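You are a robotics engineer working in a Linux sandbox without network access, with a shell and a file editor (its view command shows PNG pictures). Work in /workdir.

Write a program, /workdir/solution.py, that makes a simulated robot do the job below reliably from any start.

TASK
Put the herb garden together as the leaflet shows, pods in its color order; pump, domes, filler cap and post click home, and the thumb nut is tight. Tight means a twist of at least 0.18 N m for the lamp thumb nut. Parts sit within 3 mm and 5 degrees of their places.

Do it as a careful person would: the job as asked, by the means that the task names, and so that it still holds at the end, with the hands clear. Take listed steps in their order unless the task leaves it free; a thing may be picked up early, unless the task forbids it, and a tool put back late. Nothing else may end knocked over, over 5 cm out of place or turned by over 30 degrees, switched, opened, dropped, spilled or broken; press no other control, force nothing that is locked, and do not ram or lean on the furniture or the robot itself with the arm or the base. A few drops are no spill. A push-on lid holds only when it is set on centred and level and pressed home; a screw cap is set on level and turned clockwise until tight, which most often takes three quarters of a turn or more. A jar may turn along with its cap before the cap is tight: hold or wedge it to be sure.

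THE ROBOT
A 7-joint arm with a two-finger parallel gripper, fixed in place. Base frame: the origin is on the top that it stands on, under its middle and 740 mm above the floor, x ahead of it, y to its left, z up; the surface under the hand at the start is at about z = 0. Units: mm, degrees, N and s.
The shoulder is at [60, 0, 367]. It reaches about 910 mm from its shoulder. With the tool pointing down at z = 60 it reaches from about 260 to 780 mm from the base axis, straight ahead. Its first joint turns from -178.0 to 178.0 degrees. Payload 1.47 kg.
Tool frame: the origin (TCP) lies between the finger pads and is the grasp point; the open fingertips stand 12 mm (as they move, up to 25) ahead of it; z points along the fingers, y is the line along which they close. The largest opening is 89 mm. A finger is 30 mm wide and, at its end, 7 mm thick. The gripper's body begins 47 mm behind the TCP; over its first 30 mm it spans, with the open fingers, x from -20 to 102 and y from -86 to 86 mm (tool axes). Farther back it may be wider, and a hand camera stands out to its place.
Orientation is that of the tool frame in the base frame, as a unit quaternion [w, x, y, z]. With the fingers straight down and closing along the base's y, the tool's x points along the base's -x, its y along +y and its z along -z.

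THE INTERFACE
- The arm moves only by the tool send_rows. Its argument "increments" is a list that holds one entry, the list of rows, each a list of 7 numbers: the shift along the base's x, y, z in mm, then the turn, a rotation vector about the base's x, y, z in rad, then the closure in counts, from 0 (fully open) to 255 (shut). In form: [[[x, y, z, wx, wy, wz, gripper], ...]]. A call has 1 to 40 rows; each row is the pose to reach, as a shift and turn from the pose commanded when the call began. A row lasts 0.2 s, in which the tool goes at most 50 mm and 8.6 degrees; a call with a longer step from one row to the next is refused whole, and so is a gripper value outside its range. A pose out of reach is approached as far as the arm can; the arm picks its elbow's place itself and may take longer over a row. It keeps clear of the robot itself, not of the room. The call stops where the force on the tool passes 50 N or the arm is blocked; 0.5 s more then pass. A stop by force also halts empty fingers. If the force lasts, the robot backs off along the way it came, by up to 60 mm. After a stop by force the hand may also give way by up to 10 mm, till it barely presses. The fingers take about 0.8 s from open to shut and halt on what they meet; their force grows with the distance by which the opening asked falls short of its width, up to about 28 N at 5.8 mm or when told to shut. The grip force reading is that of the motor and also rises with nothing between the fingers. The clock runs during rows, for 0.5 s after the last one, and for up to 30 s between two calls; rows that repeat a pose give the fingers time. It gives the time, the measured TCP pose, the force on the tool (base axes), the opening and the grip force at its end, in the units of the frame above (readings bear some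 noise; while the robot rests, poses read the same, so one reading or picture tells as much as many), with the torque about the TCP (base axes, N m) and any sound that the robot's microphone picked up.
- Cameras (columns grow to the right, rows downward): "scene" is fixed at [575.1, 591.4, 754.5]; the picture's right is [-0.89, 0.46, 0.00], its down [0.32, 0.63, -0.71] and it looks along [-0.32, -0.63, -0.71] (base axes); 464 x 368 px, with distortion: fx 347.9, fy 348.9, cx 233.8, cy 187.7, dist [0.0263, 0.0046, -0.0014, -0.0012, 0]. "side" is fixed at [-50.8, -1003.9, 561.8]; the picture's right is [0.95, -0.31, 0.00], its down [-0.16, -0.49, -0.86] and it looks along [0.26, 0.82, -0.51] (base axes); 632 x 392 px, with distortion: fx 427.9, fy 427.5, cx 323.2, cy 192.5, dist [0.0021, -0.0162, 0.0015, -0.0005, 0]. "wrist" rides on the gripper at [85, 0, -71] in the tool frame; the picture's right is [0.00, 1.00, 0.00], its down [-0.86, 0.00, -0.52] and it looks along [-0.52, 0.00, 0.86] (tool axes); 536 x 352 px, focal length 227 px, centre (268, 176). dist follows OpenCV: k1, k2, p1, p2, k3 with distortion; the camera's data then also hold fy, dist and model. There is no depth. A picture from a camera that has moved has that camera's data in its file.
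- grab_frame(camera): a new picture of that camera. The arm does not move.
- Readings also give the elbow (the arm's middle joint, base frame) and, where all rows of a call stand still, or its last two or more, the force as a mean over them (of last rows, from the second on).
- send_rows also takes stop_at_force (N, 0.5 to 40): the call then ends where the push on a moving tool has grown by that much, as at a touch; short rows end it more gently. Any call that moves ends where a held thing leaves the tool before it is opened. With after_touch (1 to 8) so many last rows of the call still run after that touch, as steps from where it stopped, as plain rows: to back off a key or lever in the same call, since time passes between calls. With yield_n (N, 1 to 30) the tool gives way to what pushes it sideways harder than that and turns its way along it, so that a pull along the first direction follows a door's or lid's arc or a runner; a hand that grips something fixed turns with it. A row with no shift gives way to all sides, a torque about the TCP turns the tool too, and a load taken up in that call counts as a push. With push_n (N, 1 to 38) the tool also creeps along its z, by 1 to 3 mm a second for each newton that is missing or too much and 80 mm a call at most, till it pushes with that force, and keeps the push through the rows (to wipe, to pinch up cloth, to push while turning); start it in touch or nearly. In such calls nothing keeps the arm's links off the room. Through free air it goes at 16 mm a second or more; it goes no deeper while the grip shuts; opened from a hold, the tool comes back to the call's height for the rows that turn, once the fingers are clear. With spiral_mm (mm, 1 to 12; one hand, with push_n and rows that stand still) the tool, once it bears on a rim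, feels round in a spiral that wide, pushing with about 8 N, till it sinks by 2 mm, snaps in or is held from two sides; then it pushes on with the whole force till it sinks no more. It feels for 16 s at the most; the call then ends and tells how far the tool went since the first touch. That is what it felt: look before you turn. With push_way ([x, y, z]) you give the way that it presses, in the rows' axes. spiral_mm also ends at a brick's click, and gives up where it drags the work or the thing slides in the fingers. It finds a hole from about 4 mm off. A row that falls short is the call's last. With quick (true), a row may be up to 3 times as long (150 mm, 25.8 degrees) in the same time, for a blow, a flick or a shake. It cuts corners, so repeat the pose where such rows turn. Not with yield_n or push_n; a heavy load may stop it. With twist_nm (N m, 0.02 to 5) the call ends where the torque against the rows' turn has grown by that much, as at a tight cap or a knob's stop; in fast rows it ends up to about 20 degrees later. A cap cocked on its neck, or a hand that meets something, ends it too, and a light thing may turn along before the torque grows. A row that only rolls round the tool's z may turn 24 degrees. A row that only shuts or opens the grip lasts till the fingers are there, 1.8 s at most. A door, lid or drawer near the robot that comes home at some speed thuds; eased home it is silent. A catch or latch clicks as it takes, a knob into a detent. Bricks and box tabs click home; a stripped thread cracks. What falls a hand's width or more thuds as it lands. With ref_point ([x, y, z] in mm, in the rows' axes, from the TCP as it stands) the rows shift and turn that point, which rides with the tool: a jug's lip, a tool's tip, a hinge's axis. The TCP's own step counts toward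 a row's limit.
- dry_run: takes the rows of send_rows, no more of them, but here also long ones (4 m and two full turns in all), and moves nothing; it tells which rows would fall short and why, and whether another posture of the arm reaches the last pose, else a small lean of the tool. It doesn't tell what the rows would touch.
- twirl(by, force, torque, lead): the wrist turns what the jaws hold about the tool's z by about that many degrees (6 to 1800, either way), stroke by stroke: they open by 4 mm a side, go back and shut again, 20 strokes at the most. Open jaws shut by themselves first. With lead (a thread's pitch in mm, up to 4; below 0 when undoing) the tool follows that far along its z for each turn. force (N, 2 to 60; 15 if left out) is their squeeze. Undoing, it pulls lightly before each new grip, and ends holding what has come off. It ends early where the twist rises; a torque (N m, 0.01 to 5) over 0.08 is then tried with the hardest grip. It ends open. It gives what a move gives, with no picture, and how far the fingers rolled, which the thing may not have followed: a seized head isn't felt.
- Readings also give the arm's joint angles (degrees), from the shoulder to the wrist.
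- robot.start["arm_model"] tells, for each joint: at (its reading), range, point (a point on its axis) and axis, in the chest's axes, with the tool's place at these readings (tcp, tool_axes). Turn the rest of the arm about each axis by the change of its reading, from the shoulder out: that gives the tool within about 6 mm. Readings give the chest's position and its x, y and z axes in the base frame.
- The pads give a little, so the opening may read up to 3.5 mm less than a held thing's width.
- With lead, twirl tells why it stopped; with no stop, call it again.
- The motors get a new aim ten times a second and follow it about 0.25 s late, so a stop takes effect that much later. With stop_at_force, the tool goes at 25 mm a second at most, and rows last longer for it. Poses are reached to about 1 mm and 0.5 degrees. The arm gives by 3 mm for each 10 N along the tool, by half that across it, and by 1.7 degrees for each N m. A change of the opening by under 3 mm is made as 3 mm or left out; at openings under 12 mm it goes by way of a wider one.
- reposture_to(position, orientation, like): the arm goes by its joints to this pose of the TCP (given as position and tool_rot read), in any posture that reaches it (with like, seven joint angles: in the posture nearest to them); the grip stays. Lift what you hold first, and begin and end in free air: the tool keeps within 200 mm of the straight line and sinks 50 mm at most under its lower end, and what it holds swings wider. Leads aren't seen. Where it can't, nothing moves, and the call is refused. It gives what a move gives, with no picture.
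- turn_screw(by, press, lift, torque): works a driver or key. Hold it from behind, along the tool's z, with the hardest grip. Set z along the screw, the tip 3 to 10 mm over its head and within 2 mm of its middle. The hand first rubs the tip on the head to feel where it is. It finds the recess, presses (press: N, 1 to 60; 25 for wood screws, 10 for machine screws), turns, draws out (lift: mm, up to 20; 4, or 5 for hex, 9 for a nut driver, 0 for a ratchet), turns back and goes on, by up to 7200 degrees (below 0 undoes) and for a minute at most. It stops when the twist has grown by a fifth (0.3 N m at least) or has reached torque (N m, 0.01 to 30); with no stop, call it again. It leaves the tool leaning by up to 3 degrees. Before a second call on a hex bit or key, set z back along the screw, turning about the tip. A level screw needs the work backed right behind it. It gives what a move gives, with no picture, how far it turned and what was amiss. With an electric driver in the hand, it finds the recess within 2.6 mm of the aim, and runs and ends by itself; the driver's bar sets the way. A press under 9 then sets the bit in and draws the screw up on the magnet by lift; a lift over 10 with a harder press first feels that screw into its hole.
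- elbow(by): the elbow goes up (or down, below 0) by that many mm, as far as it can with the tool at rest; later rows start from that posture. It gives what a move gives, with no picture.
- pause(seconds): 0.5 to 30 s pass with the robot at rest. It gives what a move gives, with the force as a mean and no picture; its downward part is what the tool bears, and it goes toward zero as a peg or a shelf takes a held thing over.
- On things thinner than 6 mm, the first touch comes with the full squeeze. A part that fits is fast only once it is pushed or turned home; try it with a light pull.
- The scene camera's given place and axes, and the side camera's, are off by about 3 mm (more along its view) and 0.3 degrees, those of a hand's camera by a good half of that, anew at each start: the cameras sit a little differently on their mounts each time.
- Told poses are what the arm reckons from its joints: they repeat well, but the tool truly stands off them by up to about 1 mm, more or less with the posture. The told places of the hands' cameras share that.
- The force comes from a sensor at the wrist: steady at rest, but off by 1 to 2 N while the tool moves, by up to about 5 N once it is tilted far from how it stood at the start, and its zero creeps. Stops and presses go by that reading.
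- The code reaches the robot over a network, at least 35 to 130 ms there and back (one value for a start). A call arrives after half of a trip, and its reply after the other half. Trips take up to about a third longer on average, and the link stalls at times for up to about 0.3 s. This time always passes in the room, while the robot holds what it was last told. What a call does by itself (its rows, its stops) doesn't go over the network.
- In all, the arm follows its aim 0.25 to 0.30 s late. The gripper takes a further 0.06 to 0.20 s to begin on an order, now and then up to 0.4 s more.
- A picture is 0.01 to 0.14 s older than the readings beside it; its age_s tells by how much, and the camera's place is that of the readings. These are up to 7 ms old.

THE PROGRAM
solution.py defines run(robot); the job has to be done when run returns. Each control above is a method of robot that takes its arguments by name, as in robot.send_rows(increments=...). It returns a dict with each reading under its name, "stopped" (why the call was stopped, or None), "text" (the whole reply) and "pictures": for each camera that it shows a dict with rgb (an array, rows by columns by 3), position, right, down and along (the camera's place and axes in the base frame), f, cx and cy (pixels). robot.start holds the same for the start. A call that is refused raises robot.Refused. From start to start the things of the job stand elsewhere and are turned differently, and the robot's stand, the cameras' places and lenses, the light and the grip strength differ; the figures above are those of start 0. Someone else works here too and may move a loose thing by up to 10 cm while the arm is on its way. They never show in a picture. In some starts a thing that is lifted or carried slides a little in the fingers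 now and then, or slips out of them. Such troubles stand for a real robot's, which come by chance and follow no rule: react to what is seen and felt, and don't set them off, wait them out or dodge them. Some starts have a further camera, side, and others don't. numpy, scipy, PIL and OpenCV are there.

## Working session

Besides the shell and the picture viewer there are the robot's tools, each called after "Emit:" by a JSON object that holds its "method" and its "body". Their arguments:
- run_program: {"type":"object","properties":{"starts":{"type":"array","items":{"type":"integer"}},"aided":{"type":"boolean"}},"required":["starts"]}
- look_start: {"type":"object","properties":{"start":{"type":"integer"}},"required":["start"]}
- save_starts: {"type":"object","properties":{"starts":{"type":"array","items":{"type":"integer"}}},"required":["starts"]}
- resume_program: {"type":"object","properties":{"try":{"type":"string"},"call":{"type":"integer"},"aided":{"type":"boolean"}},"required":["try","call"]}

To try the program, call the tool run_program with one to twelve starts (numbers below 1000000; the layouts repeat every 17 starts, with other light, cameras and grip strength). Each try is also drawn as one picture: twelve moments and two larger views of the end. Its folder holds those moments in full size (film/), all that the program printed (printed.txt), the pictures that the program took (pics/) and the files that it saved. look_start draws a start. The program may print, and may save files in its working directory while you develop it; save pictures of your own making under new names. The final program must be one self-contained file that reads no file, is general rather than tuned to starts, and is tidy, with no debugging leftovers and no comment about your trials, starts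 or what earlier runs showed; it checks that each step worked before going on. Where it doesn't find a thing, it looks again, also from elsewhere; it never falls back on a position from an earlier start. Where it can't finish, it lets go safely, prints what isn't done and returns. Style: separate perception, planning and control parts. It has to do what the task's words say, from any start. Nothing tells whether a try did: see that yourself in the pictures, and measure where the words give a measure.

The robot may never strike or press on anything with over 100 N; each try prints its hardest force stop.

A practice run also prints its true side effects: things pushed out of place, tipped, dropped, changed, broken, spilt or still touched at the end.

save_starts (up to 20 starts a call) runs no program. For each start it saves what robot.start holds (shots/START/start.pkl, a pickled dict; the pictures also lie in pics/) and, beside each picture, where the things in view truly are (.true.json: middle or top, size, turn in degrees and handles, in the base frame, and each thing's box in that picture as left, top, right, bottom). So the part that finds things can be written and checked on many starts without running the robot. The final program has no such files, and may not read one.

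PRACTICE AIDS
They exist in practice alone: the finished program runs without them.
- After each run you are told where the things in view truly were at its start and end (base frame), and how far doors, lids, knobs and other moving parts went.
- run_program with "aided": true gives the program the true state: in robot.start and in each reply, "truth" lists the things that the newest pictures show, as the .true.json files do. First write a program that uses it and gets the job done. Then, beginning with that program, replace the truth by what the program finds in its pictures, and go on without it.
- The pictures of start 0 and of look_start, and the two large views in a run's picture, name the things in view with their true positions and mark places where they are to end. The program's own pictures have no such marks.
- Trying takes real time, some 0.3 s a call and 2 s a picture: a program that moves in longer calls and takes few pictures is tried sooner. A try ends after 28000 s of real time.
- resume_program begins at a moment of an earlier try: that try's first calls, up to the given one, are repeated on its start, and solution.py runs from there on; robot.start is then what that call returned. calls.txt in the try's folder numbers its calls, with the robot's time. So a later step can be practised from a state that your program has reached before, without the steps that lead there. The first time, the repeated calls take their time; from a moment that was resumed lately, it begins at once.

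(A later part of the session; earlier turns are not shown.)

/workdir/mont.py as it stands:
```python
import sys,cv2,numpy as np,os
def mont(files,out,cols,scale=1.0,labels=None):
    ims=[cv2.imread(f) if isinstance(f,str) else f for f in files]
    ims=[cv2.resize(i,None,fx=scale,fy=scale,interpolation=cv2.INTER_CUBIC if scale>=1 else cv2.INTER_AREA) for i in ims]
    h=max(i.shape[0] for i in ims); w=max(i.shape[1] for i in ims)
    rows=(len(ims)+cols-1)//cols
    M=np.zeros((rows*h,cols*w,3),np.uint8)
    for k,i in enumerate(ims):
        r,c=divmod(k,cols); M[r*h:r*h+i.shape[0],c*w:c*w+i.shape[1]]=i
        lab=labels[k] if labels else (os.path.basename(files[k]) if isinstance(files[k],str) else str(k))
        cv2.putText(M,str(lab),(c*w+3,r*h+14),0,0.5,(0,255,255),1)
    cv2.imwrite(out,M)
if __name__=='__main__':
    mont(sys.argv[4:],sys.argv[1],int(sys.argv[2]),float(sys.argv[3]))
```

```bash
cd /workdir && cat src/e_step.py src/f_ctrl.py
```

```text
# ---- The leaflet's steps ----------------------------------------------------

TILTS = (0, 12, -12, 22, -22, 32, -32)
STEEP_TILTS = (*TILTS, 45, -45, 56, -56)
ALL_TILTS = (*STEEP_TILTS, 76, -76, 90, -90, 104, -104, 124, -124, 135, -135, 148, -148, 180)
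EASY = 3.0      # a transfer that strains more than this is compared with one by way of a new grip

CLICKING = (PUMP, DOME, CAP, POST)

# The opening with which the fingertips are set on a part's top, and the height of that top.
CROWNS = {PUMP: (14, 30.0), DOME: (0, 38.0), CAP: (0, 24.0), POST: (0, 203.0), NUT: (0, 22.0)}


class Step:
    """The fitting of one part.

    base, place  the step whose part this one sits on, and its seat there
    entry        how far above its seat the part meets what takes it
    rim          a part that stops higher than this above its seat bears on a rim
    part         the part, once it has been let go at its seat
    proud        how far the part stands above its seat if it sits badly, else None
    fast         whether the part has clicked or been turned tight
    """

    def __init__(self, name, kind, base=None, place=(0, 0, 0), entry=0.0, rim=0.0, hover=None):
        self.name, self.kind, self.base, self.place = name, kind, base, place
        self.entry, self.rim, self.hover = entry, rim, hover or entry + 21
        self.part, self.proud, self.fast, self.done = None, None, False, False

    @property
    def bases(self):
        return [self.base, *self.base.bases] if self.base else []

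    @property
    def target(self):
        touching = [step.part for step in self.bases] if self.base.base else []
        return Target(self.base.part.pose @ pose(self.place), touching, self.hover, is_seat=True)


def leaflet_steps(tank, order):
    """The fittings in the leaflet's order, for the pods' colours from left to right."""
    start = Step("tank", TANK)
    start.part = tank
    pump = Step("pump", PUMP, start, (0, -5, 11), 7, 3.5, hover=95)
    deck = Step("deck", DECK, start, (0, 0, 79.5), 9, 1.5)
    baskets = [Step(f"basket {n + 1}", BASKET, deck, (x, POD_ROW, -29), 42, 33) for n, x in enumerate(POD_PLACES)]
    pods = [Step(f"{colour} pod", PODS[colour], basket, (0, 0, 3.5), 53.5, 44) for colour, basket in zip(order, baskets)]
    domes = [Step(f"dome {n + 1}", DOME, pod, (0, 0, 41), 23, 4.5) for n, pod in enumerate(pods)]
    gauge = Step("gauge", GAUGE, deck, (-108, FRONT_ROW, -47.5), 60.5, 45)
    cap = Step("filler cap", CAP, deck, (108, FRONT_ROW, 4.1), 9, 4, hover=45)
    post = Step("post", POST, start, (0, SOCKET, 51.3), 34.7, 25)
    lamp = Step("lamp", LAMP, post, (0, 0, 168), 35, 15)
    nut = Step("thumb nut", NUT, lamp, (0, 0, 24), 11.5, 9)
    return [pump, deck, *baskets, *pods, *domes, gauge, cap, post, lamp, nut]


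def free_spots(scene, part, rest, count=4):
    """Targets on the table, in easy reach and with room round them, at which a part can be set down at a rest."""
    if part.kind is GAUGE and rest[2, 2] > 0.9:
        return []       # it cannot stand on its tip
    places = grid_of(SHOULDER * (1, 1, 0), 620, 25)
    ranges = np.linalg.norm(places[:, :2] - SHOULDER[:2], axis=1)
    centred = shifted(rest, -carry(rest, part.kind.middle) * (1, 1, 0))
    width = np.linalg.norm(carry(centred, part.kind.skin)[:, :2], axis=1).max()
    others = scene.without(part).blinds
    room = np.min([thing.distance(places + height * UP) for thing in others for height in (15, 70, 140)], axis=0)
    cost = 3 * squeeze(room - min(width, 70) - 12, 90) + ((ranges - 430) / 220) ** 2
    cost += np.linalg.norm(places[:, :2] - part.middle[:2], axis=1) / 900
    cost[~scene.on_table(places, width + 60)] = np.inf
    targets = []
    for _ in range(count):
        if np.isfinite(cost.min()):
            place = places[cost.argmin()]
            cost[np.linalg.norm(places - place, axis=1) < 90] = np.inf
            for yaw in np.arange(0, (part.kind.period or 1) if rest[2, 2] > 0.9 else 360, 45):
                frame = upright(*place, yaw_of(part.pose) + yaw) @ centred
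                if min(gap(Thing(part.kind, frame), thing, 12) for thing in others) >= 12:
                    targets.append(Target(frame, [scene.top], LIFT, is_seat=False))
    return targets


def side_rests(kind):
    return [rest for rest in kind.rests if abs(rest[2, 2]) < 0.5]


def to_seat(scene, part, step, bound):
    """The best transfer of a part straight to its seat."""
    tilts = (0,) if part.kind is NUT else STEEP_TILTS if part.kind in IN_HOLDER and not part.stands else TILTS
    return plan_transfer(scene, part, grips_of(part.kind, tilts), [step.target], bound)


def to_stand(scene, part, step, bound):
    """The best transfer of a part to a spot where it stands, and from which it goes to its seat with more ease."""
    spots = [spot for spot in free_spots(scene, part, np.eye(4))[:8]
             if to_seat(scene.without(part), Thing(part.kind, spot.pose), step, bound - 1.2)]
    return plan_transfer(scene, part, grips_of(part.kind, TILTS if part.stands else ALL_TILTS, True), spots, bound)


def to_side(scene, part, step, bound):
    """The best transfer of a part to a spot where it lies on its side and from which it can be taken on; or else to
    the middle of the arm's reach, as it lies."""
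    def leads_on(spot):
        return any(plan(scene.without(part), Thing(part.kind, spot.pose), step, 9) for plan in (to_seat, to_stand))

    for rest in side_rests(part.kind):
        for spot in free_spots(scene, part, rest, 2):
            transfer = plan_transfer(scene, part, grips_of(part.kind, ALL_TILTS, True), [spot], bound)
            if transfer and leads_on(spot):
                return transfer
    spots = [] if part.stands else free_spots(scene, part, part.kind.rests[part.rest], 2)
    spots = [spot for spot in spots if not close(spot.pose, part.pose, 60)]
    return plan_transfer(scene, part, grips_of(part.kind, ALL_TILTS, True), spots, bound)


def plan_step(scene, step, parts):
    """The first transfer on the easiest way of bringing one of some parts to a step's seat; None if there is none."""
    parts, best = sorted(parts, key=lambda part: abs(np.linalg.norm(part.middle - SHOULDER) - 550)), None
    if not parts or not any(plan_put(scene.without(parts[0]), step.kind, grip, step.target)
                            for grip in grips_of(step.kind, TILTS)):
        return None
    for plan, good_enough in ((to_seat, 0), (to_stand, EASY), (to_side, np.inf)):
        for part in parts if best is None or best.strain > good_enough else ():
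            best = plan(scene, part, step, best.strain - 0.15 if best else np.inf) or best
    return best


def plan_aside(scene, part, grip, origin):
    """A target at which a held part can be got rid of: in the holder, on a free spot, or at the pose it was taken
    from. None if there is none."""
    targets = [spot for rest in (np.eye(4), *side_rests(part.kind)) for spot in free_spots(scene, part, rest)]
    targets.append(Target(origin, [scene.top], LIFT, is_seat=False))
    for holder in scene.all_of(HOLDER) if part.kind in IN_HOLDER else ():
        targets.insert(0, Target(holder.pose @ IN_HOLDER[part.kind], [holder], LIFT, is_seat=False))
    return next((target for bound in (2.4, np.inf) for target in targets
                 if plan_put(scene, part.kind, grip, target, bound)), None)


def plan_touch(scene, step):
    """The stop at which the fingertips lie on the top of a part in its seat; None if there is none."""
    opening, height = CROWNS[step.kind]
    scene = scene.without(step.part)
    best, bound = None, np.inf
    for tilt, heading in itertools.product(TILTS, (0, 90) if step.kind.period == 180 else (0,)):
        frame = tool_pose((0, 0, height), heading, tilt) @ pose((-14 * np.sign(tilt), 0, -fingertip(opening)))
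        drawback = 0.3 * (tilt != 0) + (tilt / 30) ** 2
        for stop in stops_at(scene, step.target.pose, step.kind, frame, (opening,), (), bound - drawback)[:3]:
            stop.way_in = way_out(stop.tool, 55, Hand(opening), scene.things)
            if stop.way_in:
                best, bound = stop, stop.strain + drawback - 0.1
                break
    return best


# =============================================================================
# 4. Control
# =============================================================================

class Trouble(Exception):
    """A step went otherwise than planned; the job looks again and tries anew."""


class Dropped(Trouble):
    """The part has left the fingers."""


def counts_for(opening):
    """The gripper's closure for an opening."""
    return float(np.interp(opening, (0, 19.6, 36.4, 88.8), (255, 200, 150, 0)))


def stiffness_at(tool):
    """About how hard (N for each mm) the arm presses down; it is much stiffer near its base."""
    return float(np.clip(3.3 * (420 / np.linalg.norm(tool[:2, 3] - SHOULDER[:2])) ** 2, 2.5, 25))


class Arm:
    """The robot's calls, with the readings of the last one."""

    def __init__(self, robot):
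        self.robot, self.mount = robot, Mount()
        self.closure = 0.0
        self.held_width = None      # the opening at which a part is held
        self.sounds = []
        self._read(robot.start)

    def _read(self, reply):
        w, x, y, z = reply["tool_rot"]
        self.tool = pose(reply["position"], Rotation.from_quat([x, y, z, w]).as_matrix())
        self.joints = np.array(reply["joint angles"])
        self.opening = reply["gripper_width"]
        self.force, self.stopped = np.array(reply["force"]), reply.get("stopped")
        if reply.get("heard"):
            self.sounds.append(str(reply["heard"]))
        if self.held_width is not None and self.opening < self.held_width - 2:
            self.held_width = None
            raise Dropped("the part has left the fingers")

    def _call(self, name, **arguments):
        try:
            reply = getattr(self.robot, name)(**arguments)
        except self.robot.Refused as refusal:
            raise Trouble(f"the robot refused a move ({refusal})") from None
        self._read(reply)

    @property
    def clicked(self):
        return any("snap" in sound or "click" in sound for sound in self.sounds)

    def above(self, tool):
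        return self.tool[2, 3] - tool[2, 3]

    def picture(self):
        return self.robot.grab_frame(camera="wrist")["pictures"]["wrist"], self.tool, self.opening

    def look(self):
        return View(*self.picture(), self.mount)

    def _rows(self, tools, **options):
        back = self.tool[:3, :3].T
        rows = [[*(tool[:3, 3] - self.tool[:3, 3]), *rotvec(tool[:3, :3] @ back), self.closure] for tool in tools]
        self._call("send_rows", increments=[np.array(rows).tolist()], **options)

    def follow(self, tools, **options):
        """Runs through poses, in as many calls as it takes; tells whether the last one was reached."""
        tools, misses = list(tools), 0
        while tools:
            tools[:1] = between(self.tool, tools[0], 48, 8.4)
            turns = np.array([np.linalg.norm(rotvec(tool[:3, :3] @ self.tool[:3, :3].T)) for tool in tools[:40]])
            count = int(np.argmax(np.r_[turns > 2.6, True]))
            self._rows(tools[:count], **options)
            missed = not close(self.tool, tools[count - 1], 6)
            misses += missed
            if self.stopped or misses > 1 or not close(self.tool, tools[count - 1], 20):
                return False
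            del tools[:count - missed]
        return True

    def glide(self, goal, step=20.0):
        """Goes straight to a pose, a step in each row."""
        if not self.follow(between(self.tool, goal, step)):
            raise Trouble(f"a straight move fell short ({self.stopped})")

    def settle(self, goal):
        """Takes out what is left between the tool and a pose nearby."""
        for _ in range(2):
            if not close(self.tool, goal, 0.35):
                self.glide(goal, 10)

    def feel(self, goal, force, step=4.0):
        """Goes straight to a pose, but stops at a touch; tells whether it got there. A stop counts as a touch
        once it has come twice at one place."""
        step = min(step, max(16 / stiffness_at(goal), 1.0))
        for _ in range(4):
            before = self.tool
            if self.follow(between(self.tool, goal, step), stop_at_force=force):
                return True
            if close(self.tool, goal, 1) or close(self.tool, before, 1.5):
                break
            step = min(step, 2.0) if close(self.tool, goal, 30) else step
        return close(self.tool, goal, 1)

    def shift(self, by, step=8.0):
        """Moves by an offset, whatever the tool is bearing on."""
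        self._rows(between(self.tool, shifted(self.tool, by), step))

    def lean_on(self, force, **options):
        """Keeps a light push straight down for a moment."""
        self._rows([self.tool] * 8, push_n=force, push_way=[0, 0, -1], **options)

    def feel_round(self, unladen):
        """Feels round in a spiral for the hole that the held part has just missed."""
        self.lean_on(9, spiral_mm=5)
        bearing = self.force[2] - unladen[2]
        if bearing > 3:
            self.shift((bearing - 1.5) / stiffness_at(self.tool) * UP)

    def bear_down(self, force, depth, unladen):
        """Presses straight down in small steps, giving way sideways, until it has reached a force or a depth or
        something clicks; then it takes the push off again."""
        start, asked = self.tool[:3, 3], np.zeros(3)
        for _ in range(24):
            push, moved = self.force - unladen, self.tool[:3, 3] - start
            if self.clicked or push[2] > force - 1.5 or moved[2] < -depth:
                break
            step = np.r_[0.1 * push[:2] - 0.5 * moved[:2], -min(7, force - push[2]) / stiffness_at(self.tool)]
            self.shift(step)
            asked += step
            if self.stopped:
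                return
        if asked.any():
            self.shift(self.tool[:3, 3] - start - asked)

    def swing(self, joints):
        """Goes straight by the joints to a posture; where that is refused, rows trace the tool's way."""
        goal = forward(joints)[3]
        x, y, z, w = Rotation.from_matrix(goal[:3, :3]).as_quat().tolist()
        try:
            self._read(self.robot.reposture_to(position=goal[:3, 3].tolist(), orientation=[w, x, y, z],
                                               like=joints.tolist()))
        except self.robot.Refused:
            tools = [self.tool, *(forward(angles)[3] for angles in joint_line(self.joints, joints))]
            self.follow([tool for a, b in zip(tools, tools[1:]) for tool in between(a, b, 40, 8)])
        if self.stopped or not close(self.tool, goal, 8):
            raise Trouble(f"the arm fell short of its way ({self.stopped})")

    def set_jaws(self, opening):
        self.held_width = None
        closure = 0.0 if opening >= FULL_OPENING else counts_for(opening)
        if closure != self.closure:
            self.closure = closure
            self._rows([self.tool])

    def grasp(self, width, opening=0.0):
        """Shuts the jaws toward an opening, on something of that width."""
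        self.set_jaws(opening)
        if not width - 4.5 < self.opening < width + 3.5:
            raise Trouble(f"the jaws shut to {self.opening:.0f} mm instead of {width:.0f} mm")
        self.held_width = self.opening

    def twirl(self, degrees, torque, lead):
        """Turns what is between the jaws along its thread; tells whether the twist has risen to the torque."""
        self.held_width = None
        self._call("twirl", by=degrees, torque=torque, lead=lead)
        self.closure = counts_for(self.opening)
        return "twist" in str(self.stopped)
```

```bash
cd /workdir && cat src/g_job.py
```

```text
# =============================================================================
# 5. The job
# =============================================================================

TOUCH = 5.0                 # N, the push that counts as a touch
FULL_PUSH = 40.0            # N, more than any part needs to click
PUSH_IN_GRIP = {DOME: 8.0, PUMP: 22.0, CAP: 22.0, POST: 22.0}   # N, what the grip passes on without sliding
DOME_SQUEEZE = 5.0          # by how much the jaws shut on a dome, which must not be squeezed hard
PROUD = 4.0                 # a part that stands higher than this above its seat sits badly
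NUT_TWIST, NUT_LEAD = 0.27, 1.25
ASLANT = (10, 0, -10, LOOK_DOWN, 25)    # the tilts, best first, from which it shows how a part lies
INSERTIONS = 2              # how often a part is offered to its seat in one grip

# Levels above which the hand travels: over anything at all, and over the small loose parts wherever they may be.
OVER_ALL, OVER_PARTS = Thing(TABLE, upright(0, 0, 268)), Thing(TABLE, upright(0, 0, 66))

INNER_RING = survey_ring(390, 450, np.linspace(-115, 85, 9), 90)
OUTER_RINGS = (survey_ring(600, 410, np.linspace(-100, 100, 11), -90),
               survey_ring(330, 420, np.linspace(-100, 100, 8), -90),
               survey_ring(560, 410, np.linspace(-110, 110, 11), 90))


class Job:
    """The arm, what it knows of the table, and what it holds."""

    def __init__(self, robot):
        self.arm, self.scene, self.load, self.steps = Arm(robot), None, None, []
        self.aim = None         # the tool pose that the hand last made for
        self.lost_at = None     # where to look first for a part that has gone missing

    def attempt(self, name, action, tries):
        """Does an action, and after each trouble anew; tells whether it came through."""
        for _ in range(tries):
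            self.aim = None
            try:
                action()
                return True
            except Trouble as trouble:
                print(f"{name}: {trouble}")
                if self.aim is not None and not isinstance(trouble, Dropped):
                    self.scene.shunned.append(self.aim)
        return False

    # ---- Getting about ----

    @property
    def hand(self):
        return Hand(self.load.grip.width, self.load.kind, self.load.in_hand) if self.load else Hand(self.arm.opening)

    def travel(self, goal, level=OVER_PARTS):
        """Goes through free air to a pose; from a posture that has no way there, the arm is eased first."""
        arm, things = self.arm, [*(self.scene.things if self.scene else [Thing(STAND, np.eye(4))]), level]
        stations = route(arm.joints, goal, self.hand, things)
        if stations is None and np.isfinite(strain_at(goal, arm.opening, things)):
            self.rise_to(HIGH_UP)
            arm.follow(way_to_ease(arm.joints, self.hand, things))
            stations = route(arm.joints, goal, self.hand, things)
        if stations is None:
            raise Trouble("there is no free way")
        for joints in stations:
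            arm.swing(joints)

    def approach(self, stop):
        """Travels to where the way in to a stop begins."""
        self.aim = stop.tool
        self.travel(stop.way_in[-1])

    def leave(self, corners, planned_start):
        """Follows a way out that was planned from a pose close to the tool's."""
        error = inverse(planned_start) @ self.arm.tool
        tools = [tool @ error for tool in (planned_start, *corners)]
        if not self.arm.follow([tool for a, b in zip(tools, tools[1:]) for tool in between(a, b, 14, 4)]):
            raise Trouble(f"the way out was blocked ({self.arm.stopped})")

    def get_clear(self):
        """Brings the hand from wherever it is into free air."""
        arm = self.arm
        if self.hand.gaps(arm.tool, [*self.scene.things, OVER_PARTS], 10).min() < 6:
            if not self.load:
                arm.set_jaws(min(arm.opening + 8, FULL_OPENING))
            arm.shift(8 * UP)
            corners = way_out(arm.tool, LIFT, self.hand, self.scene.things) or [raised(arm.tool, LIFT)]
            self.leave(corners, arm.tool)

    def rise_to(self, height):
        """Goes straight up to a height, or as far as the arm can."""
        if self.arm.tool[2, 3] < height:
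            self.arm.follow(between(self.arm.tool, raised(self.arm.tool, height - self.arm.tool[2, 3]), 30))

    # ---- Looking ----

    def tour(self, ring):
        """Pictures from those poses of a ring that can be reached over the table, beginning at its nearer end."""
        scene, pictures = self.scene, []
        if scene:
            ring = [tool for tool in ring if scene.on_table(tool[None, :3, 3], 110)[0]]
        blind = not scene or scene.lacking([LEAFLET, TANK, HOLDER])
        self.arm.set_jaws(FULL_OPENING)
        for tool in ring[::-1] if ring and apart(ring[-1], self.arm.tool) < apart(ring[0], self.arm.tool) else ring:
            try:
                self.rise_to(HIGH_UP if blind else 150)
                self.travel(tool, OVER_ALL if blind else OVER_PARTS)
                pictures.append(self.arm.picture())
            except Trouble as trouble:
                print(f"a view is left out: {trouble}")
        return pictures

    def views_from(self, ring):
        return [View(*picture, self.arm.mount) for picture in self.tour(ring)]

    def views_at(self, point, distance, count, tilts=(LOOK_DOWN, 0, -35), subject=()):
        """Views of a point from up to so many different sides."""
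        views, yaws = [], list(range(0, 360, 30))
        self.arm.set_jaws(FULL_OPENING)
        while len(views) < count:
            tool = plan_view(point, distance, [*self.scene.things, OVER_PARTS], yaws, tilts, subject)
            if tool is None:
                break
            yaws = [yaw for yaw in yaws if abs(wrap(yaw - yaw_of(tool) - 180)) > 70]
            try:
                self.travel(tool)
                views.append(self.arm.look())
            except Trouble as trouble:
                print(f"a view is left out: {trouble}")
                self.get_clear()
        return views

    def survey(self):
        """Finds the table, the kit and the leaflet, and reads the pods' order."""
        self.scene, mount = None, self.arm.mount
        pictures = self.tour(INNER_RING)
        if not pictures:
            raise Trouble("the arm cannot look over the table")
        mount.balance_on_wood([picture for picture, _, _ in pictures])
        views = [View(*picture, mount) for picture in pictures]
        outline = table_outline(views)
        if outline is None:
            raise Trouble("the table cannot be made out")
        scene = self.scene = Scene(outline)
        for ring in OUTER_RINGS:
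            views += self.views_from(ring)
            gather(scene, LARGE, views)
            calibrate(mount, [thing for thing in scene.things if thing.kind in (TANK, DECK, LAMP)], views, scene.blinds)
            read_table(scene, views)
            if not scene.lacking():
                break
        if scene.lacking([TANK, LEAFLET]):
            raise Trouble("the tank or the leaflet cannot be found")
        leaflet = scene.first(LEAFLET)
        order = read_order(views, leaflet)
        if order is None:
            panel = carry(leaflet.pose, LEAFLET_PODS.mean(axis=0))
            order = read_order(self.views_at(panel, 200, 3, (20, 0, 35, LOOK_DOWN), [leaflet]), leaflet)
        if order is None:
            raise Trouble("the pods' order cannot be read from the leaflet")
        self.steps = leaflet_steps(scene.first(TANK), order)

    def forget(self, part):
        self.scene.loose.remove(part)
        self.lost_at = part.middle

    def pick_out(self, kind, views, centre=(0, 0, 0), radius=1000.0):
        """Adds a part to the scene if the views seem to show it, and views from close by bear that out."""
        scene = self.scene
        if kind in IN_HOLDER and scene.all_of(HOLDER):
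            look_in_holder(scene, views)
        for guess in Seeker(scene, kind, views).sightings(centre, radius, 5)[:3] if scene.lacking([kind]) else ():
            if guess.score > 0.55 and scene.lacking([kind]):
                scene.loose.append(guess.thing)
                close_by = self.views_at(guess.thing.middle, 150 + kind.radius, 3, ASLANT, [guess.thing])
                scene.loose.remove(guess.thing)
                sightings = Seeker(scene, kind, close_by + views).sightings(guess.thing.middle, kind.radius + 20, 2)
                if sightings and sightings[0].score > 0.8:
                    scene.add(sightings[0].thing)

    def look_for(self, kind):
        """Looks for a part that the scene lacks: where it was lost, then over the whole table. Gives what is found."""
        scene, centre, views, known = self.scene, self.lost_at, [], list(self.scene.loose)
        self.lost_at = None
        if centre is not None:
            views = self.views_at(np.r_[centre[:2], 30], 350, 3, (-5, LOOK_DOWN, 10, -35))
            locate_garden(scene, scene.built[0].middle, views)
            self.pick_out(kind, views, centre, 300)
        for ring in (INNER_RING, *OUTER_RINGS):
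            if scene.lacking([kind]):
                views = views[-12:] + self.views_from(ring)
                self.pick_out(kind, views)
        return [part for part in scene.loose if part.kind is kind and part not in known]

    # ---- Taking a part ----

    def measure(self, part):
        """Measures a loose part from where the hand is; gives how far that has moved it."""
        sighting, before = sight_again(self.scene, part, [self.arm.look()]), part.middle
        if not present(sighting):
            raise Trouble("the part is not where it was")
        part.pose = sighting.thing.pose
        return np.linalg.norm(part.middle - before)

    def take(self, transfer, by_feel=False):
        """Takes a part as planned and lifts it. If that fails, the part is looked for anew."""
        arm, part, grip, stop = self.arm, transfer.part, transfer.grip, transfer.pick
        unplace = inverse(part.pose)
        arm.set_jaws(grip.wide)
        self.approach(stop)
        try:
            doubtful = not by_feel and (self.measure(part) > 3 or len(stop.way_in) > 1)
            for corner in stop.way_in[::-1]:
                arm.glide(part.pose @ unplace @ corner, 10)
            if doubtful:
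                self.measure(part)
                arm.glide(part.pose @ unplace @ stop.way_in[0], 10)
            if not arm.feel(part.pose @ unplace @ stop.tool, TOUCH):
                raise Trouble("the fingers met something on their way to the part")
            arm.settle(part.pose @ unplace @ stop.tool)
            arm.grasp(grip.width, grip.width - DOME_SQUEEZE if part.kind is DOME else 0.0)
        finally:
            self.forget(part)
        self.load, self.lost_at = Load(Thing(part.kind, part.pose @ stop.spin), grip, arm.look(), self.scene.blinds), None
        self.leave(stop.way_out, stop.tool)

    def fetch(self, step):
        """Gets a part for a step into the hand, in a grip with which it can be fitted."""
        scene, first_choice = self.scene, []
        if self.lost_at is not None or not scene.loose_of(step.kind):
            first_choice = self.look_for(step.kind)
        for _ in range(4):
            transfer = plan_step(scene, step, first_choice) or plan_step(scene, step, scene.loose_of(step.kind))
            if transfer is None:
                for part in scene.loose_of(step.kind):
                    self.forget(part)
                raise Trouble("no part for it can be found and reached")
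            self.take(transfer)
            if transfer.target.is_seat:
                return
            first_choice = [self.set_down(transfer.target)]
        raise Trouble("the part cannot be got into the right grip")

    # ---- Setting a part down ----

    def hover(self, target):
        """Carries the part over a target and sees how it sits in the fingers; gives the stop there and the view."""
        stop = plan_put(self.scene, self.load.kind, self.load.grip, target)
        if stop is None:
            self.load.attempts = INSERTIONS
            raise Trouble("the part cannot be set down in this grip")
        self.approach(stop)
        view = self.arm.look()
        self.load.follow(view)
        return stop, view

    def let_go(self):
        self.arm.set_jaws(self.load.grip.loose)
        self.load = None

    def set_down(self, target):
        """Sets the part down at a target that is not its seat, and gives it as it stands there."""
        arm, part = self.arm, Thing(self.load.kind, target.pose)
        stop, _ = self.hover(target)
        goal = target.pose @ stop.spin @ inverse(self.load.in_hand)
        arm.glide(raised(goal, target.hover), 14)
        arm.feel(raised(goal, 20), TOUCH)
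        arm.feel(raised(goal, -8), 3, 2)
        self.let_go()
        self.scene.loose.append(part)
        self.leave(stop.way_out, stop.tool)
        return part

    def put_aside(self):
        """Sets the part down wherever there is room; how it has come to rest will be looked at anew."""
        target = plan_aside(self.scene, self.load.thing(self.arm.tool), self.load.grip, self.load.origin)
        if target is None:
            self.load.attempts = 0
            raise Trouble("there is no room to set the part down")
        self.forget(self.set_down(target))

    # ---- Fitting a part ----

    def lower(self, step, goal):
        """Lowers the part toward its seat until it touches; gives how far it stands above the seat then."""
        arm = self.arm
        if arm.feel(raised(goal, step.entry + 4), TOUCH):
            arm.settle(raised(goal, step.entry + 4))
            arm.feel(raised(goal, -3), TOUCH, 3)
        return arm.above(goal)

    def lay_in(self, step, goal):
        """Lays the deck in the tank; while its lip meets the rim, it is tried a little to each side."""
        for offset in 1.7 * self.load.attempts * np.array([(0, 0), (-1, 0), (1, 0), (0, -1), (0, 1)]):
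            if self.lower(step, shifted(goal, step.target.pose[:3, :2] @ offset)) < step.rim:
                return
            self.arm.shift(10 * UP)
        raise Trouble("the deck does not go into the tank")

    def push_in(self, step, goal):
        """Brings the part into its hole and down to its seat, as firmly as the grip allows."""
        arm, unladen = self.arm, self.arm.force
        if self.lower(step, goal) > step.rim and not arm.clicked:
            arm.feel_round(unladen)
        if 6 < arm.above(goal) < step.rim and not arm.clicked:
            arm.feel(raised(arm.tool, -arm.above(goal)), 2 * TOUCH, 3)
        if arm.above(goal) < step.rim and (step.kind in CLICKING or arm.above(goal) > 1.5):
            arm.bear_down(PUSH_IN_GRIP.get(step.kind, 2 * TOUCH), arm.above(goal) + 1.5, unladen)
        step.fast = step.kind in CLICKING and arm.clicked
        if arm.above(goal) > min(step.rim + 1, 8) and not step.fast:
            raise Trouble(f"the part stops {arm.above(goal):.0f} mm above its seat")

    def insert(self, step):
        """Carries the part over its seat, measures both, and lets it go in the seat."""
        arm, scene, load = self.arm, self.scene, self.load
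        load.attempts += 1
        stop, view = self.hover(step.target)
        doubt = 0.5 if step.kind is DECK else 2.0       # the deck hides most of the tank
        if not measure_garden(scene, step.base.part, step.target.pose[:3, 3], [view], [load.thing(arm.tool)], doubt):
            self.rise_to(arm.tool[2, 3] + 150)
            find_again(scene, scene.built, [arm.look()], [load.thing(arm.tool)])
            raise Trouble("the garden is not where it was")
        goal = step.target.pose @ stop.spin @ inverse(load.in_hand)
        arm.glide(raised(goal, step.hover), 10)
        arm.sounds.clear()
        if step.kind is NUT:
            self.lower(step, goal)
            arm.lean_on(4)
            self.load = None
            self.build_in(step)
            self.turn_nut(step)
        else:
            (self.lay_in if step.kind is DECK else self.push_in)(step, goal)
            self.let_go()
            self.build_in(step)
        self.leave(stop.way_out, stop.tool)

    def build_in(self, step):
        step.part = Thing(step.kind, step.target.pose)
        self.scene.built.append(step.part)

    def unseat(self, step):
        """Notes that a step's part is not in its seat after all."""
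        self.scene.built.remove(step.part)
        self.lost_at, step.part, step.proud, step.fast = step.part.middle, None, None, False

    def check(self, step):
        """Makes sure by pictures, from other sides too if need be, that the part is in its seat."""
        if not (seated(self.scene, step.part, [self.arm.look()])
                or seated(self.scene, step.part, self.views_at(step.part.middle, 240, 2))):
            step.proud = PROUD / 2
            raise Trouble("the part is not seen in its seat")

    def retrieve(self, step):
        """Takes a part that sits badly off its seat again."""
        part = Thing(step.kind, raised(step.target.pose, step.proud))
        self.unseat(step)
        transfer = to_seat(self.scene, part, step, np.inf)
        if transfer:
            self.scene.loose.append(part)
            self.take(transfer, by_feel=True)
            self.load.attempts = INSERTIONS

    # ---- Making a part fast ----

    def touch_top(self, step, force=0.0):
        """Sets the fingertips on a part in its seat and, unless it sits badly, presses with a force.
        Gives how far the part stands above its seat at the end."""
        arm, stop = self.arm, plan_touch(self.scene, step)
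        if stop is None:
            raise Trouble("the part's top cannot be reached")
        self.approach(stop)
        arm.set_jaws(CROWNS[step.kind][0])
        arm.glide(raised(stop.tool, 22), 10)
        unladen = arm.force
        arm.sounds.clear()
        missing = arm.feel(raised(stop.tool, -5), TOUCH, 3)
        if force and not missing and arm.above(stop.tool) < PROUD:
            arm.bear_down(force, PROUD + 2, unladen)
        height = arm.above(stop.tool)
        step.fast = step.fast or (step.kind in CLICKING and arm.clicked)
        if missing:
            self.unseat(step)
        self.leave(stop.way_in, stop.tool)
        if missing:
            raise Trouble("the part is not in its seat")
        return height

    def press(self, step):
        """Presses a part home: it has to click, or else bear the full push right down in its seat."""
        height = self.touch_top(step, FULL_PUSH)
        if not step.fast and height > 0:
            step.proud = height
            raise Trouble(f"the part does not click and stands {height:.1f} mm above its seat")

    def turn_nut(self, step):
        """Turns the nut between the jaws until it is tight or the arm has wound itself up, and lets it go."""
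        arm, posture = self.arm, self.arm.joints
        for _ in range(4):
            step.fast = arm.twirl(720, NUT_TWIST, NUT_LEAD)
            if arm.stopped or arm.opening < 25 or np.abs(arm.joints - posture)[:6].max() > 30:
                break
        arm.set_jaws(50)

    def tighten(self, step):
        """Goes on with the nut until it is tight and all the way down; one that has jammed higher up comes off."""
        arm, grip = self.arm, min(grips_of(NUT, (0,)), key=lambda grip: grip.drawback)
        for _ in range(4):
            height = self.touch_top(step)
            if step.fast and height < 2.5:
                return
            stop = plan_pick(self.scene.without(step.part), Thing(NUT, raised(step.target.pose, max(height, 0))), grip)
            if stop is None:
                break
            arm.set_jaws(grip.wide)
            self.approach(stop)
            if not arm.feel(stop.tool, TOUCH):
                break
            if step.fast:
                arm.twirl(-1080, 2 * NUT_TWIST, -NUT_LEAD)
                arm.set_jaws(grip.wide)
                step.proud = step.entry
                raise Trouble("the nut has jammed on its way down")
            self.turn_nut(step)
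            self.leave(stop.way_in, stop.tool)
        raise Trouble("the nut is not tight yet")

    # ---- A step as a whole ----

    def advance(self, step):
        """Does what is left of a step, from whatever state a trouble has left."""
        if self.load and self.arm.held_width is None:
            fallen, self.load = self.load.thing(self.arm.tool), None
            self.lost_at = fallen.middle
            if apart(fallen.pose, step.target.pose) < 20:
                self.build_in(step)
        self.get_clear()
        if step.proud is not None:
            self.retrieve(step)
        if self.load and self.load.attempts >= INSERTIONS:
            self.put_aside()
            middle = self.scene.built[0].middle
            locate_garden(self.scene, middle, self.views_at(middle, 380, 2))
        if step.part is None:
            if not self.load:
                self.fetch(step)
            self.insert(step)
        if step.kind is NUT:
            self.tighten(step)
        elif not step.fast:
            self.check(step)
            if step.kind in CLICKING:
                self.press(step)
        step.done = True

    def stand_down(self):
        """Sets down what the hand holds and brings the hand clear."""
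        if self.arm.held_width is None:
            self.load = None
        self.get_clear()
        if self.load:
            self.put_aside()

    def give_up_load(self):
        """Lowers what the hand still holds onto whatever is under it, and lets it go there."""
        if self.load and self.arm.held_width is not None:
            self.arm.feel(raised(self.arm.tool, -self.arm.tool[2, 3]), TOUCH)
            self.let_go()
            self.rise_to(HIGH_UP)


def run(robot):
    job = Job(robot)
    if not job.attempt("survey", job.survey, 3):
        print("Not done: nothing is put together.")
        return
    for step in job.steps:
        if not job.attempt(step.name, functools.partial(job.advance, step), 12):
            if not job.attempt("standing down", job.stand_down, 3):
                job.attempt("letting go", job.give_up_load, 2)
            print("Not done: " + ", ".join(step.name for step in job.steps if not step.done) + ".")
            return
    print("The herb garden is put together.")
```

```bash
cd /workdir && cat x_debug.py && echo ------- && cat x_fault.py && echo ------- && cat pd.py && echo ------- && cat t60.py && echo ------ && cat sl.py
```

```text
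import pickle,time as _t
_log=open('log.txt','w',buffering=1); _T0=_t.time(); _N=[0,0.0]
def note(*a):
    with np.printoptions(precision=1,suppress=True,linewidth=200): _print('[%4.0f %4.0f]'%(_N[1],_t.time()-_T0),*a,file=_log)
_print=print
def print(*a,**k):
    _print(*a,**k)
    if 'file' not in k: note('PRINT',*a)
def _wrap(owner,name,after=None,before=None):
    f=getattr(owner,name) if owner else globals()[name]
    def g(*a,**k):
        b=before(*a,**k) if before else None
        r=f(*a,**k)
        try:
            if after: after(r,b,*a,**k)
        except Exception as e: note('LOGERR',name,repr(e))
        return r
    setattr(owner,name,g) if owner else globals().__setitem__(name,g)
_TRUTH=[None]; _LAST=[None]; _FS=[]
def _rd(self,reply):
    _N[1]=reply['time']; _LAST[0]=reply; _FS.append(np.round(reply['force']).astype(int).tolist())
    if reply.get('heard') or (reply.get('stopped') and 'as was asked' not in reply['stopped']): note('   reply',reply.get('heard'),reply.get('stopped'),'w',reply['gripper_width'],np.round(reply['joint angles']) if 'blocked' in str(reply.get('stopped')) else '')
_wrap(Arm,'_read',before=_rd)
_TR=[]
def _pic(r,b,self): _N[0]+=1; _TR.append(('pic',_N[0],self.tool,self.opening,[(t.kind.name,t.pose) for t in (_J[0].scene.things if _J[0].scene else [])],_J[0].load and (_J[0].load.kind.name,_J[0].load.in_hand),self.mount.error,self.mount.balance,_TRUTH[0])); pickle.dump(_TR,open('trace.pkl','wb'))
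def _picture(self):
    r=self.robot.grab_frame(camera='wrist'); _TRUTH[0]=r.get('truth'); return r['pictures']['wrist'],self.tool,self.opening
Arm.picture=_picture
_wrap(Arm,'picture',_pic)
_J=[None]
_wrap(Job,'__init__',lambda r,b,self,robot:_J.__setitem__(0,self))
def _st(self): return 'z%.1f F%s w%.1f %s'%(self.tool[2,3],np.round(self.force),self.opening,(self.stopped or '')[16:34])
_wrap(Arm,'feel',lambda r,b,self,goal,*a,**k:note('  feel',r,'off',np.round(self.tool[:3,3]-goal[:3,3],1),_st(self)))
_wrap(Arm,'lean_on',lambda r,b,self,f,*a,**k:note('  push',f,k,'moved',np.round(self.tool[:3,3]-b,1),_st(self)),lambda self,*a,**k:self.tool[:3,3].copy())
_wrap(Arm,'grasp',lambda r,b,self,*a:note('  grasp',_st(self)))
_wrap(Arm,'twirl',lambda r,b,self,*a:note('  twirl',_st(self),np.round(self.joints),_LAST[0].get('fingers rolled'),_LAST[0].get('torque')))
_wrap(Arm,'swing',lambda r,b,self,j:np.abs(self.joints-j).max()>6 and note('  swing off',np.round(self.joints-j)))
def _sa(r,b,scene,thing,views,*a): note('  sight pic',_N[0],thing.kind.name,'m%.2f s%.2f n%d'%(r.match,r.fit.support,r.fit.count),'d',np.round(r.thing.middle-thing.middle,1)[:2],'%.1f'%wrap(yaw_of(r.thing.pose)-yaw_of(thing.pose)))
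_wrap(None,'sight_again',_sa)
_AL=[None]
_wrap(None,'align',lambda r,b,things,*a:len(_AL)<2 and _AL.append(r))
def _mb(sc,base,*a): del _AL[1:]; return (sc.built[0].pose,base.pose)
_wrap(None,'measure_garden',lambda r,b,sc,base,p,*a:note('  garden pic',_N[0],r,'s%.2f n%d'%(_AL[1].support,_AL[1].count),'tank',np.round(carry(sc.built[0].pose@inverse(b[0]),p)-p,1)[:2],'%.1f'%wrap(yaw_of(sc.built[0].pose)-yaw_of(b[0])),'base',np.round(carry(base.pose@inverse(b[1]),p)-p,1)[:2]),_mb)
def _fo(r,b,self,view):
    d=view.tool@self.in_hand; e=view.tool@self.gripped
    note('  slide',np.round(d[:3,3]-e[:3,3],1),np.round(np.degrees(rotvec(d[:3,:3]@e[:3,:3].T)),1),'s%.2f n%d'%(_AL[1].support,_AL[1].count))
_wrap(Load,'follow',_fo,lambda *a:_AL.__delitem__(slice(1,None)))
_wrap(None,'plan_step',lambda r,b,sc,step,parts:parts and note('plan',step.name,r and ('%.1f tilt %d at'%(r.strain,round(180-lean_of(r.grip.frame))),np.round(r.part.middle[:2]).tolist(),'' if r.target.is_seat else 'stage lean %d'%lean_of(r.target.pose),'lean %d'%lean_of(r.part.pose))))
def _sv(r,b,self):
    sc=self.scene; note('survey',_N[0],'pics lack',[k.name for k in sc.lacking()],[s.name for s in self.steps[6:10]],'mount',np.round(self.arm.mount.error,2).tolist())
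    pickle.dump((sc.outline,[(t.kind.name,t.pose) for t in sc.things if t.kind in KIT]),open('scene.pkl','wb'))
_wrap(Job,'survey',_sv)
_wrap(Job,'press',before=lambda self,step:note(' press',step.name))
_wrap(Job,'look_for',lambda r,b,self,k:note(' looked; lack',[k.name for k in self.scene.lacking()]),lambda self,k:note(' look_for',k.name,self.lost_at))
_wrap(Arm,'bear_down',lambda r,b,self,f,*a:note('  bear',f,'k%.1f'%stiffness_at(self.tool),'moved',np.round(self.tool[:3,3]-b,1),str(_FS).replace(' ','')),lambda self,*a:(_FS.clear(),self.tool[:3,3].copy())[1])
_wrap(None,'find_again',lambda r,b,sc,g,*a:note('  find_again',g[0].kind.name,r,np.round(g[0].middle-b,1)),lambda sc,g,*a:g[0].middle)
def _ga(r,b,self,c,rad,n):
    for s in r[:3]: note('   cand pic',_N[0],len(self.clues),'views',s.thing.kind.name,'m%.2f s%.2f'%(s.match,s.fit.support),np.round(s.thing.middle),'lean %d'%lean_of(s.thing.pose))
    _SK.append((_N[0],len(self.clues),self.kind.name,c,rad,[(s.match,s.fit.support,s.thing.pose) for s in r])); pickle.dump(_SK,open('seek.pkl','wb'))
_SK=[]
_wrap(Seeker,'sightings',_ga)
_wrap(Job,'touch_top',lambda r,b,self,step,*a:note('  top %.1f'%r,step.fast))
class _Robot:
    def __init__(s,r): s.r=r
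    def __getattr__(s,n):
        f=getattr(s.r,n)
        if n!='reposture_to': return f
        def g(**k):
            try: return f(**k)
            except s.r.Refused as e: note('   refused',str(e)[:160],np.round(_J[0].arm.joints),np.round(k['like'])); raise
        return g
_run=run
def run(robot):
    import traceback
    try: _run(_Robot(robot))
    except Exception: note('CRASH',traceback.format_exc()); _print('CRASH')
-------
# practice only: lets parts fall in mid-carry
_RNG=[None]; _DROP=set()
_app=Job.approach
def _approach(self,stop):
    arm=self.arm
    if self.load and _DROP:
        _DROP.clear(); u=_RNG[0].random()
        st=route(arm.joints,stop.way_in[-1],self.hand,[*self.scene.things,OVER_PARTS])
        if st:
            tools=[forward(q)[3] for a,b in zip([arm.joints,*st],st) for q in joint_line(a,b)]
            n=int(u*len(tools))+1; passed=np.cumsum([len(joint_line(a,b)) for a,b in zip([arm.joints,*st],st)])
            k=int((passed<max(n-8,0)).sum())
            for q in st[:k]: arm.swing(q)
            rest=[arm.tool]+tools[(passed[k-1] if k else 0):n]
            rest=[t for a,b in zip(rest,rest[1:]) for t in between(a,b,45,8)] or [arm.tool]
            if len(rest)>6: arm.follow(rest[:-6]); rest=rest[-6:]
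            w,c=arm.held_width,arm.closure; arm.held_width=None; back=arm.tool[:3,:3].T; rest[:1]=between(arm.tool,rest[0],48,8.4)
            rows=[[*(t[:3,3]-arm.tool[:3,3]),*rotvec(t[:3,:3]@back),counts_for(w+12) if i>=len(rest)-3 else c] for i,t in enumerate(rest)]
            arm._call('send_rows',increments=[np.array(rows).tolist()]); note('FAULT',self.load.kind.name,np.round(arm.tool[:3,3]),'u%.1f'%u)
            arm.closure=counts_for(w+12); arm._rows([arm.tool]); raise Dropped('the part has left the fingers')
    return _app(self,stop)
Job.approach=_approach
def _tp(r,b,self):
    k=_CUR[0]; key={'green pod':'basil','purple pod':'chive','yellow pod':'dill','red pod':'thyme'}.get(k.name,k.name.split()[-1]) if k else '?'
    for t in _TRUTH[0] or ():
        if key in t['name'] and (t.get('tilt',0)>4): note('    truth pic',_N[0],t['name'],t['centre'],'tilt',t.get('tilt'),'yaw',t['yaw'])
_CUR=[None]; _wrap(Arm,'picture',_tp)
_STEP=[None]
_PLANS=[('pump','deck','basket 1','green pod','dome 1'),('pump','deck','gauge','filler cap'),('post','lamp','thumb nut')]
def _run(robot):
    job=Job(robot); seed=int(np.sum(robot.start.get('pictures',{'wrist':{'rgb':1}})['wrist']['rgb'])); _RNG[0]=np.random.default_rng(seed)
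    job.attempt('survey',job.survey,3); res=[]; plan=_PLANS[_WHICH[seed%len(_WHICH)]]
    for step in job.steps:
        if step.name not in plan or any(b.part is None for b in step.bases): continue
        if step.kind not in _NODROP and not (plan is _PLANS[1] and step.kind is DECK): _DROP.add(1)
        _CUR[0]=step.kind; _STEP[0]=step; t0=_N[1]
        ok=job.attempt(step.name,functools.partial(job.advance,step),6); note('RESULT',step.name,ok,round(_N[1]-t0))
        if not ok:
            res.append(step.name); job.attempt('standing down',job.stand_down,3); job.lost_at=None
            if step.part: job.unseat(step); job.lost_at=None
    _print('failed:',res)
_NODROP=(); _WHICH=(0,1,2)
def print(*a,**k): note('PRINT',*a)
-------
"""dev helpers for the real perception"""
import json,glob,os,time,sys
for f in [os.path.basename(f)[:-3] for f in sorted(glob.glob('/workdir/src/*.py'))]: exec(compile(open(f'/workdir/src/{f}.py').read(),f'/workdir/src/{f}.py','exec'))
from mont import mont
np.set_printoptions(precision=2,suppress=True,linewidth=170)
CAMERA0=pose([85,0,-71],np.array([[0,1,0],[-.8562,0,-.5167],[-.5167,0,.8562]]).T)
def load(f,mount,opening=88.8):
    d=json.load(open(f[:-4]+'.json')); d['rgb']=cv2.imread(f)[:,:,::-1].copy()
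    T=pose(d['position'],Rotation.from_matrix(np.c_[d['right'],d['down'],d['along']]).as_matrix())
    v=View(d,T@inverse(CAMERA0),opening,mount); v.file=f; return v
def V(run,n,mount,opening=88.8): return load(glob.glob(f'/workdir/runs/{run:03d}_*/pics/{n:03d}_wrist.png')[0],mount,opening)
def survey(n,mount):
    d0=glob.glob(f'/workdir/runs/00[78]_start{n}')[0]; d=(glob.glob(f'/workdir/runs/018_start{n}')+[d0])[0]
    mount.balance_on_wood([{'rgb':cv2.imread(f)[:,:,::-1]} for f in sorted(glob.glob(d+'/pics/*wrist.png'))[1:]])
    return [load(f,mount) for f in sorted(glob.glob(d+'/pics/*wrist.png'))[1:]],json.load(open(d0+'/truth.json'))
def draw(view,things,others=(),size=None,scale=1.0):
    im=(view.rgb[:,:,::-1]*255).astype(np.uint8); E=[Edges(view,t,[*things,*others]) for t in things]
    px=np.vstack([e.pixels for e in E]+[np.zeros((0,2))]); x0=y0=0
    w=nearest_marks(E,0.6)[1] if len(px) else []
    if size and len(px):
        x0,y0=np.maximum(px.min(0)-8,0).astype(int); x1,y1=(px.max(0)+8).astype(int); im=im[y0:y1,x0:x1]; scale=size/max(im.shape[:2])
    elif size: return np.zeros((10,10,3),np.uint8)
    im=cv2.resize(im,None,fx=scale,fy=scale,interpolation=cv2.INTER_CUBIC)
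    for p,k in zip(px,w): cv2.circle(im,tuple(np.round(((p-(x0,y0)+.5)*scale-.5)*16).astype(int)),18,(0,255,0) if k>.4 else (0,0,255),-1,cv2.LINE_AA,4)
    return im
NAMES={'tank':TANK,'deck':DECK,'lamp':LAMP,'pump':PUMP,'basket':BASKET,'dome':DOME,'gauge':GAUGE,'basil':PODS['green'],'chive':PODS['purple'],'dill':PODS['yellow'],'thyme':PODS['red']}
def truth_of(T,kind): return [t for t in T if any(k in t['name'] and v is kind for k,v in NAMES.items())]
def ortho(views,z=0,res=3.0,lim=1000):
    line=np.arange(-lim,lim,res); X,Y=np.meshgrid(line,line[::-1]); P=np.stack([X,Y,0*X+z],-1)
    best=np.full(X.shape,1e9); out=np.zeros(X.shape+(3,),np.uint8)
    for v in views:
        i=v.index(P); d=np.where(v.open[i]&((P-v.eye)@v.camera[:3,2]>0),np.linalg.norm(P-v.eye,axis=-1),1e9); m=d<best
        out[m]=(v.rgb[i][...,::-1]*255).astype(np.uint8)[m]; best=np.minimum(best,d)
    return out,lambda p:(int((p[0]+lim)/res),int((lim-p[1])/res))
ST=Thing(STAND,np.eye(4))
def from_truth(T,k):
    t=truth_of(T,k)[0]; return Thing(k,upright(*t['centre'][:2],0,t['yaw'])@pose((-k.middle[0],-k.middle[1],0)))
def calibrated(n):
    m=Mount(); views,T=survey(n,m); th=[from_truth(T,k) for k in (TANK,DECK,LAMP)]
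    for t in th: align([t],views,[ST,*th],level_frame(t),level_doubt(t,3,1))
    calibrate(m,th,views,[ST,*th]); return m,views,T,th
def rectify(v,frame,x0,x1,y0,y1,s):
    X,Y=np.meshgrid(np.arange(x0,x1,1/s),np.arange(y1,y0,-1/s)); P=carry(frame,np.stack([X,Y,0*X],-1))
    return (np.clip(v.sample(v.rgb,v.project(P)),0,1)[...,::-1]*255*v.shows(P)[...,None]).astype(np.uint8)
import pickle
KINDS={k.name:k for k in KIT}
def scene_of(n):
    outline,things=pickle.load(open(f'/workdir/sc/{n%17}.pkl','rb')); sc=Scene(outline)
    for name,p in things: sc.add(Thing(KINDS[name],p))
    return sc
def topmap(sc,extra=(),res=2.6,size=520):
    im=np.full((size,size,3),255,np.uint8); f=lambda p:(int(size/2-(p[1])/res*1.0),int(size*0.62-p[0]/res))
    cv2.polylines(im,[np.array([f(p) for p in sc.outline])],True,(0,120,200))
    for r in (215,720): cv2.circle(im,f((60,0)),int(r/res),(200,200,200))
    for t in [*sc.things,*extra]:
        if t.kind in (TABLE,WALL): continue
        col=(0,0,255) if t in extra else (150,150,150) if t in sc.fixtures else (0,0,0)
        P=carry(t.pose,t.kind.skin)
        for p in P[P[:,2]<400]: cv2.circle(im,f(p),0,col)
        if t.kind.bands: cv2.putText(im,t.kind.name[:3],f(t.middle+(10,-22,0)),0,0.35,(255,0,0))
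    return im
ALLK={k.name:k for k in [*KIT,TABLE,STAND,WALL,LEAFLET_PROP]}
class Tr:
    """trace of a run: Tr('020_start26').view(k), .things(k)"""
    def __init__(s,run):
        s.d=glob.glob(f'/workdir/runs/{run}')[0]; s.tr={t[1]:t for t in pickle.load(open(s.d+'/trace.pkl','rb'))}
        s.files=sorted(glob.glob(s.d+'/pics/*_wrist.png'),key=lambda f:int(os.path.basename(f).split('_')[0]))[1:]
    def view(s,k):
        t=s.tr[k]; m=Mount(); last=s.tr[max(s.tr)]; m.error,m.balance=last[6].copy(),last[7]
        f=s.files[k-1]; d=json.load(open(f[:-4]+'.json')); d['rgb']=cv2.imread(f)[:,:,::-1].copy()
        return View(d,t[2],t[3],m)
    def things(s,k): return [Thing(ALLK[n],p) for n,p in s.tr[min(k,max(s.tr))][4]]
    def held(s,k): t=s.tr[k]; return [Thing(ALLK[t[5][0]],t[2]@t[5][1])] if t[5] else []
    def show(s,k,after=1,scale=1.0):
        v=s.view(k); th=[t for t in s.things(k+after) if t.kind in KIT]+s.held(k)
        im=draw(v,[t for t in th if np.linalg.norm(t.middle-v.eye)<450],th,scale=scale); cv2.putText(im,str(k),(5,20),0,0.7,(0,255,255)); return im
def sheet(ims,cols,f='v/s.png'):
    h=max(i.shape[0] for i in ims); w=max(i.shape[1] for i in ims); out=np.zeros((h*((len(ims)+cols-1)//cols),w*cols,3),np.uint8)
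    for n,i in enumerate(ims): out[n//cols*h:n//cols*h+i.shape[0],n%cols*w:n%cols*w+i.shape[1]]=i
    cv2.imwrite('/workdir/'+f,out)
def scene_at(T,k):
    outline,_=pickle.load(open(T.d+'/scene.pkl','rb')); sc=Scene(outline)
    for t in T.things(k):
        if t.kind in KIT: sc.add(t)
    return sc
-------
exec(open('/workdir/pd.py').read())
T=Tr('034_start52'); ims=[]
for k in (22,23,24,25):
    v=T.view(k); h=(T.held(k) or [Thing(DECK,T.view(k).tool@T.tr[23][5][1])])[0]; p0=h.pose
    pads=Load._pads(v)
    best=None
    for dz in (0,-8,-16):
      for rx in (0,-6,6):
        t=Thing(DECK,pads@nudge((0,0,dz,rx,0,0))@inverse(pads)@p0); f=align([t],[v],[],pads,(6,0.5,8,5,5,1))
        if best is None or f.support>best[0].support: best=(f,t)
    f,t=best; d=inverse(pads)@t.pose@inverse(p0)@pads
    print(k,'%.2f'%f.support,f.count,d[:3,3],np.degrees(rotvec(d[:3,:3])),[(x['centre'],x.get('tilt'),x['yaw']) for x in T.tr[k][8] if 'deck' in x['name']],np.round(h.middle),np.round(t.middle))
    ims.append(draw(v,[t]))
sheet(ims,2)
------
import re,glob,sys,numpy as np
for f in sorted(glob.glob('runs/%s*/log.txt'%sys.argv[1])):
    cur=None; out=[]; last=None
    for l in open(f):
        m=re.search(r'\] plan (\S+ ?\S*) \(',l)
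        if m: cur=m.group(1)
        m=re.search(r'slide \[(.*?)\] \[(.*?)\] s(\S+) n(\d+)',l)
        if m:
            d=np.array(m.group(1).split(),float); r=np.array(m.group(2).split(),float); s=float(m.group(3))
            if (np.linalg.norm(d)>3.2 or s<0.45) and cur!=last: out.append(f'{cur}:{d.round().astype(int).tolist()} r{np.linalg.norm(r):.0f} s{s}'.replace(', ',',')); last=cur
    print(f[5:16],' | '.join(out))
```

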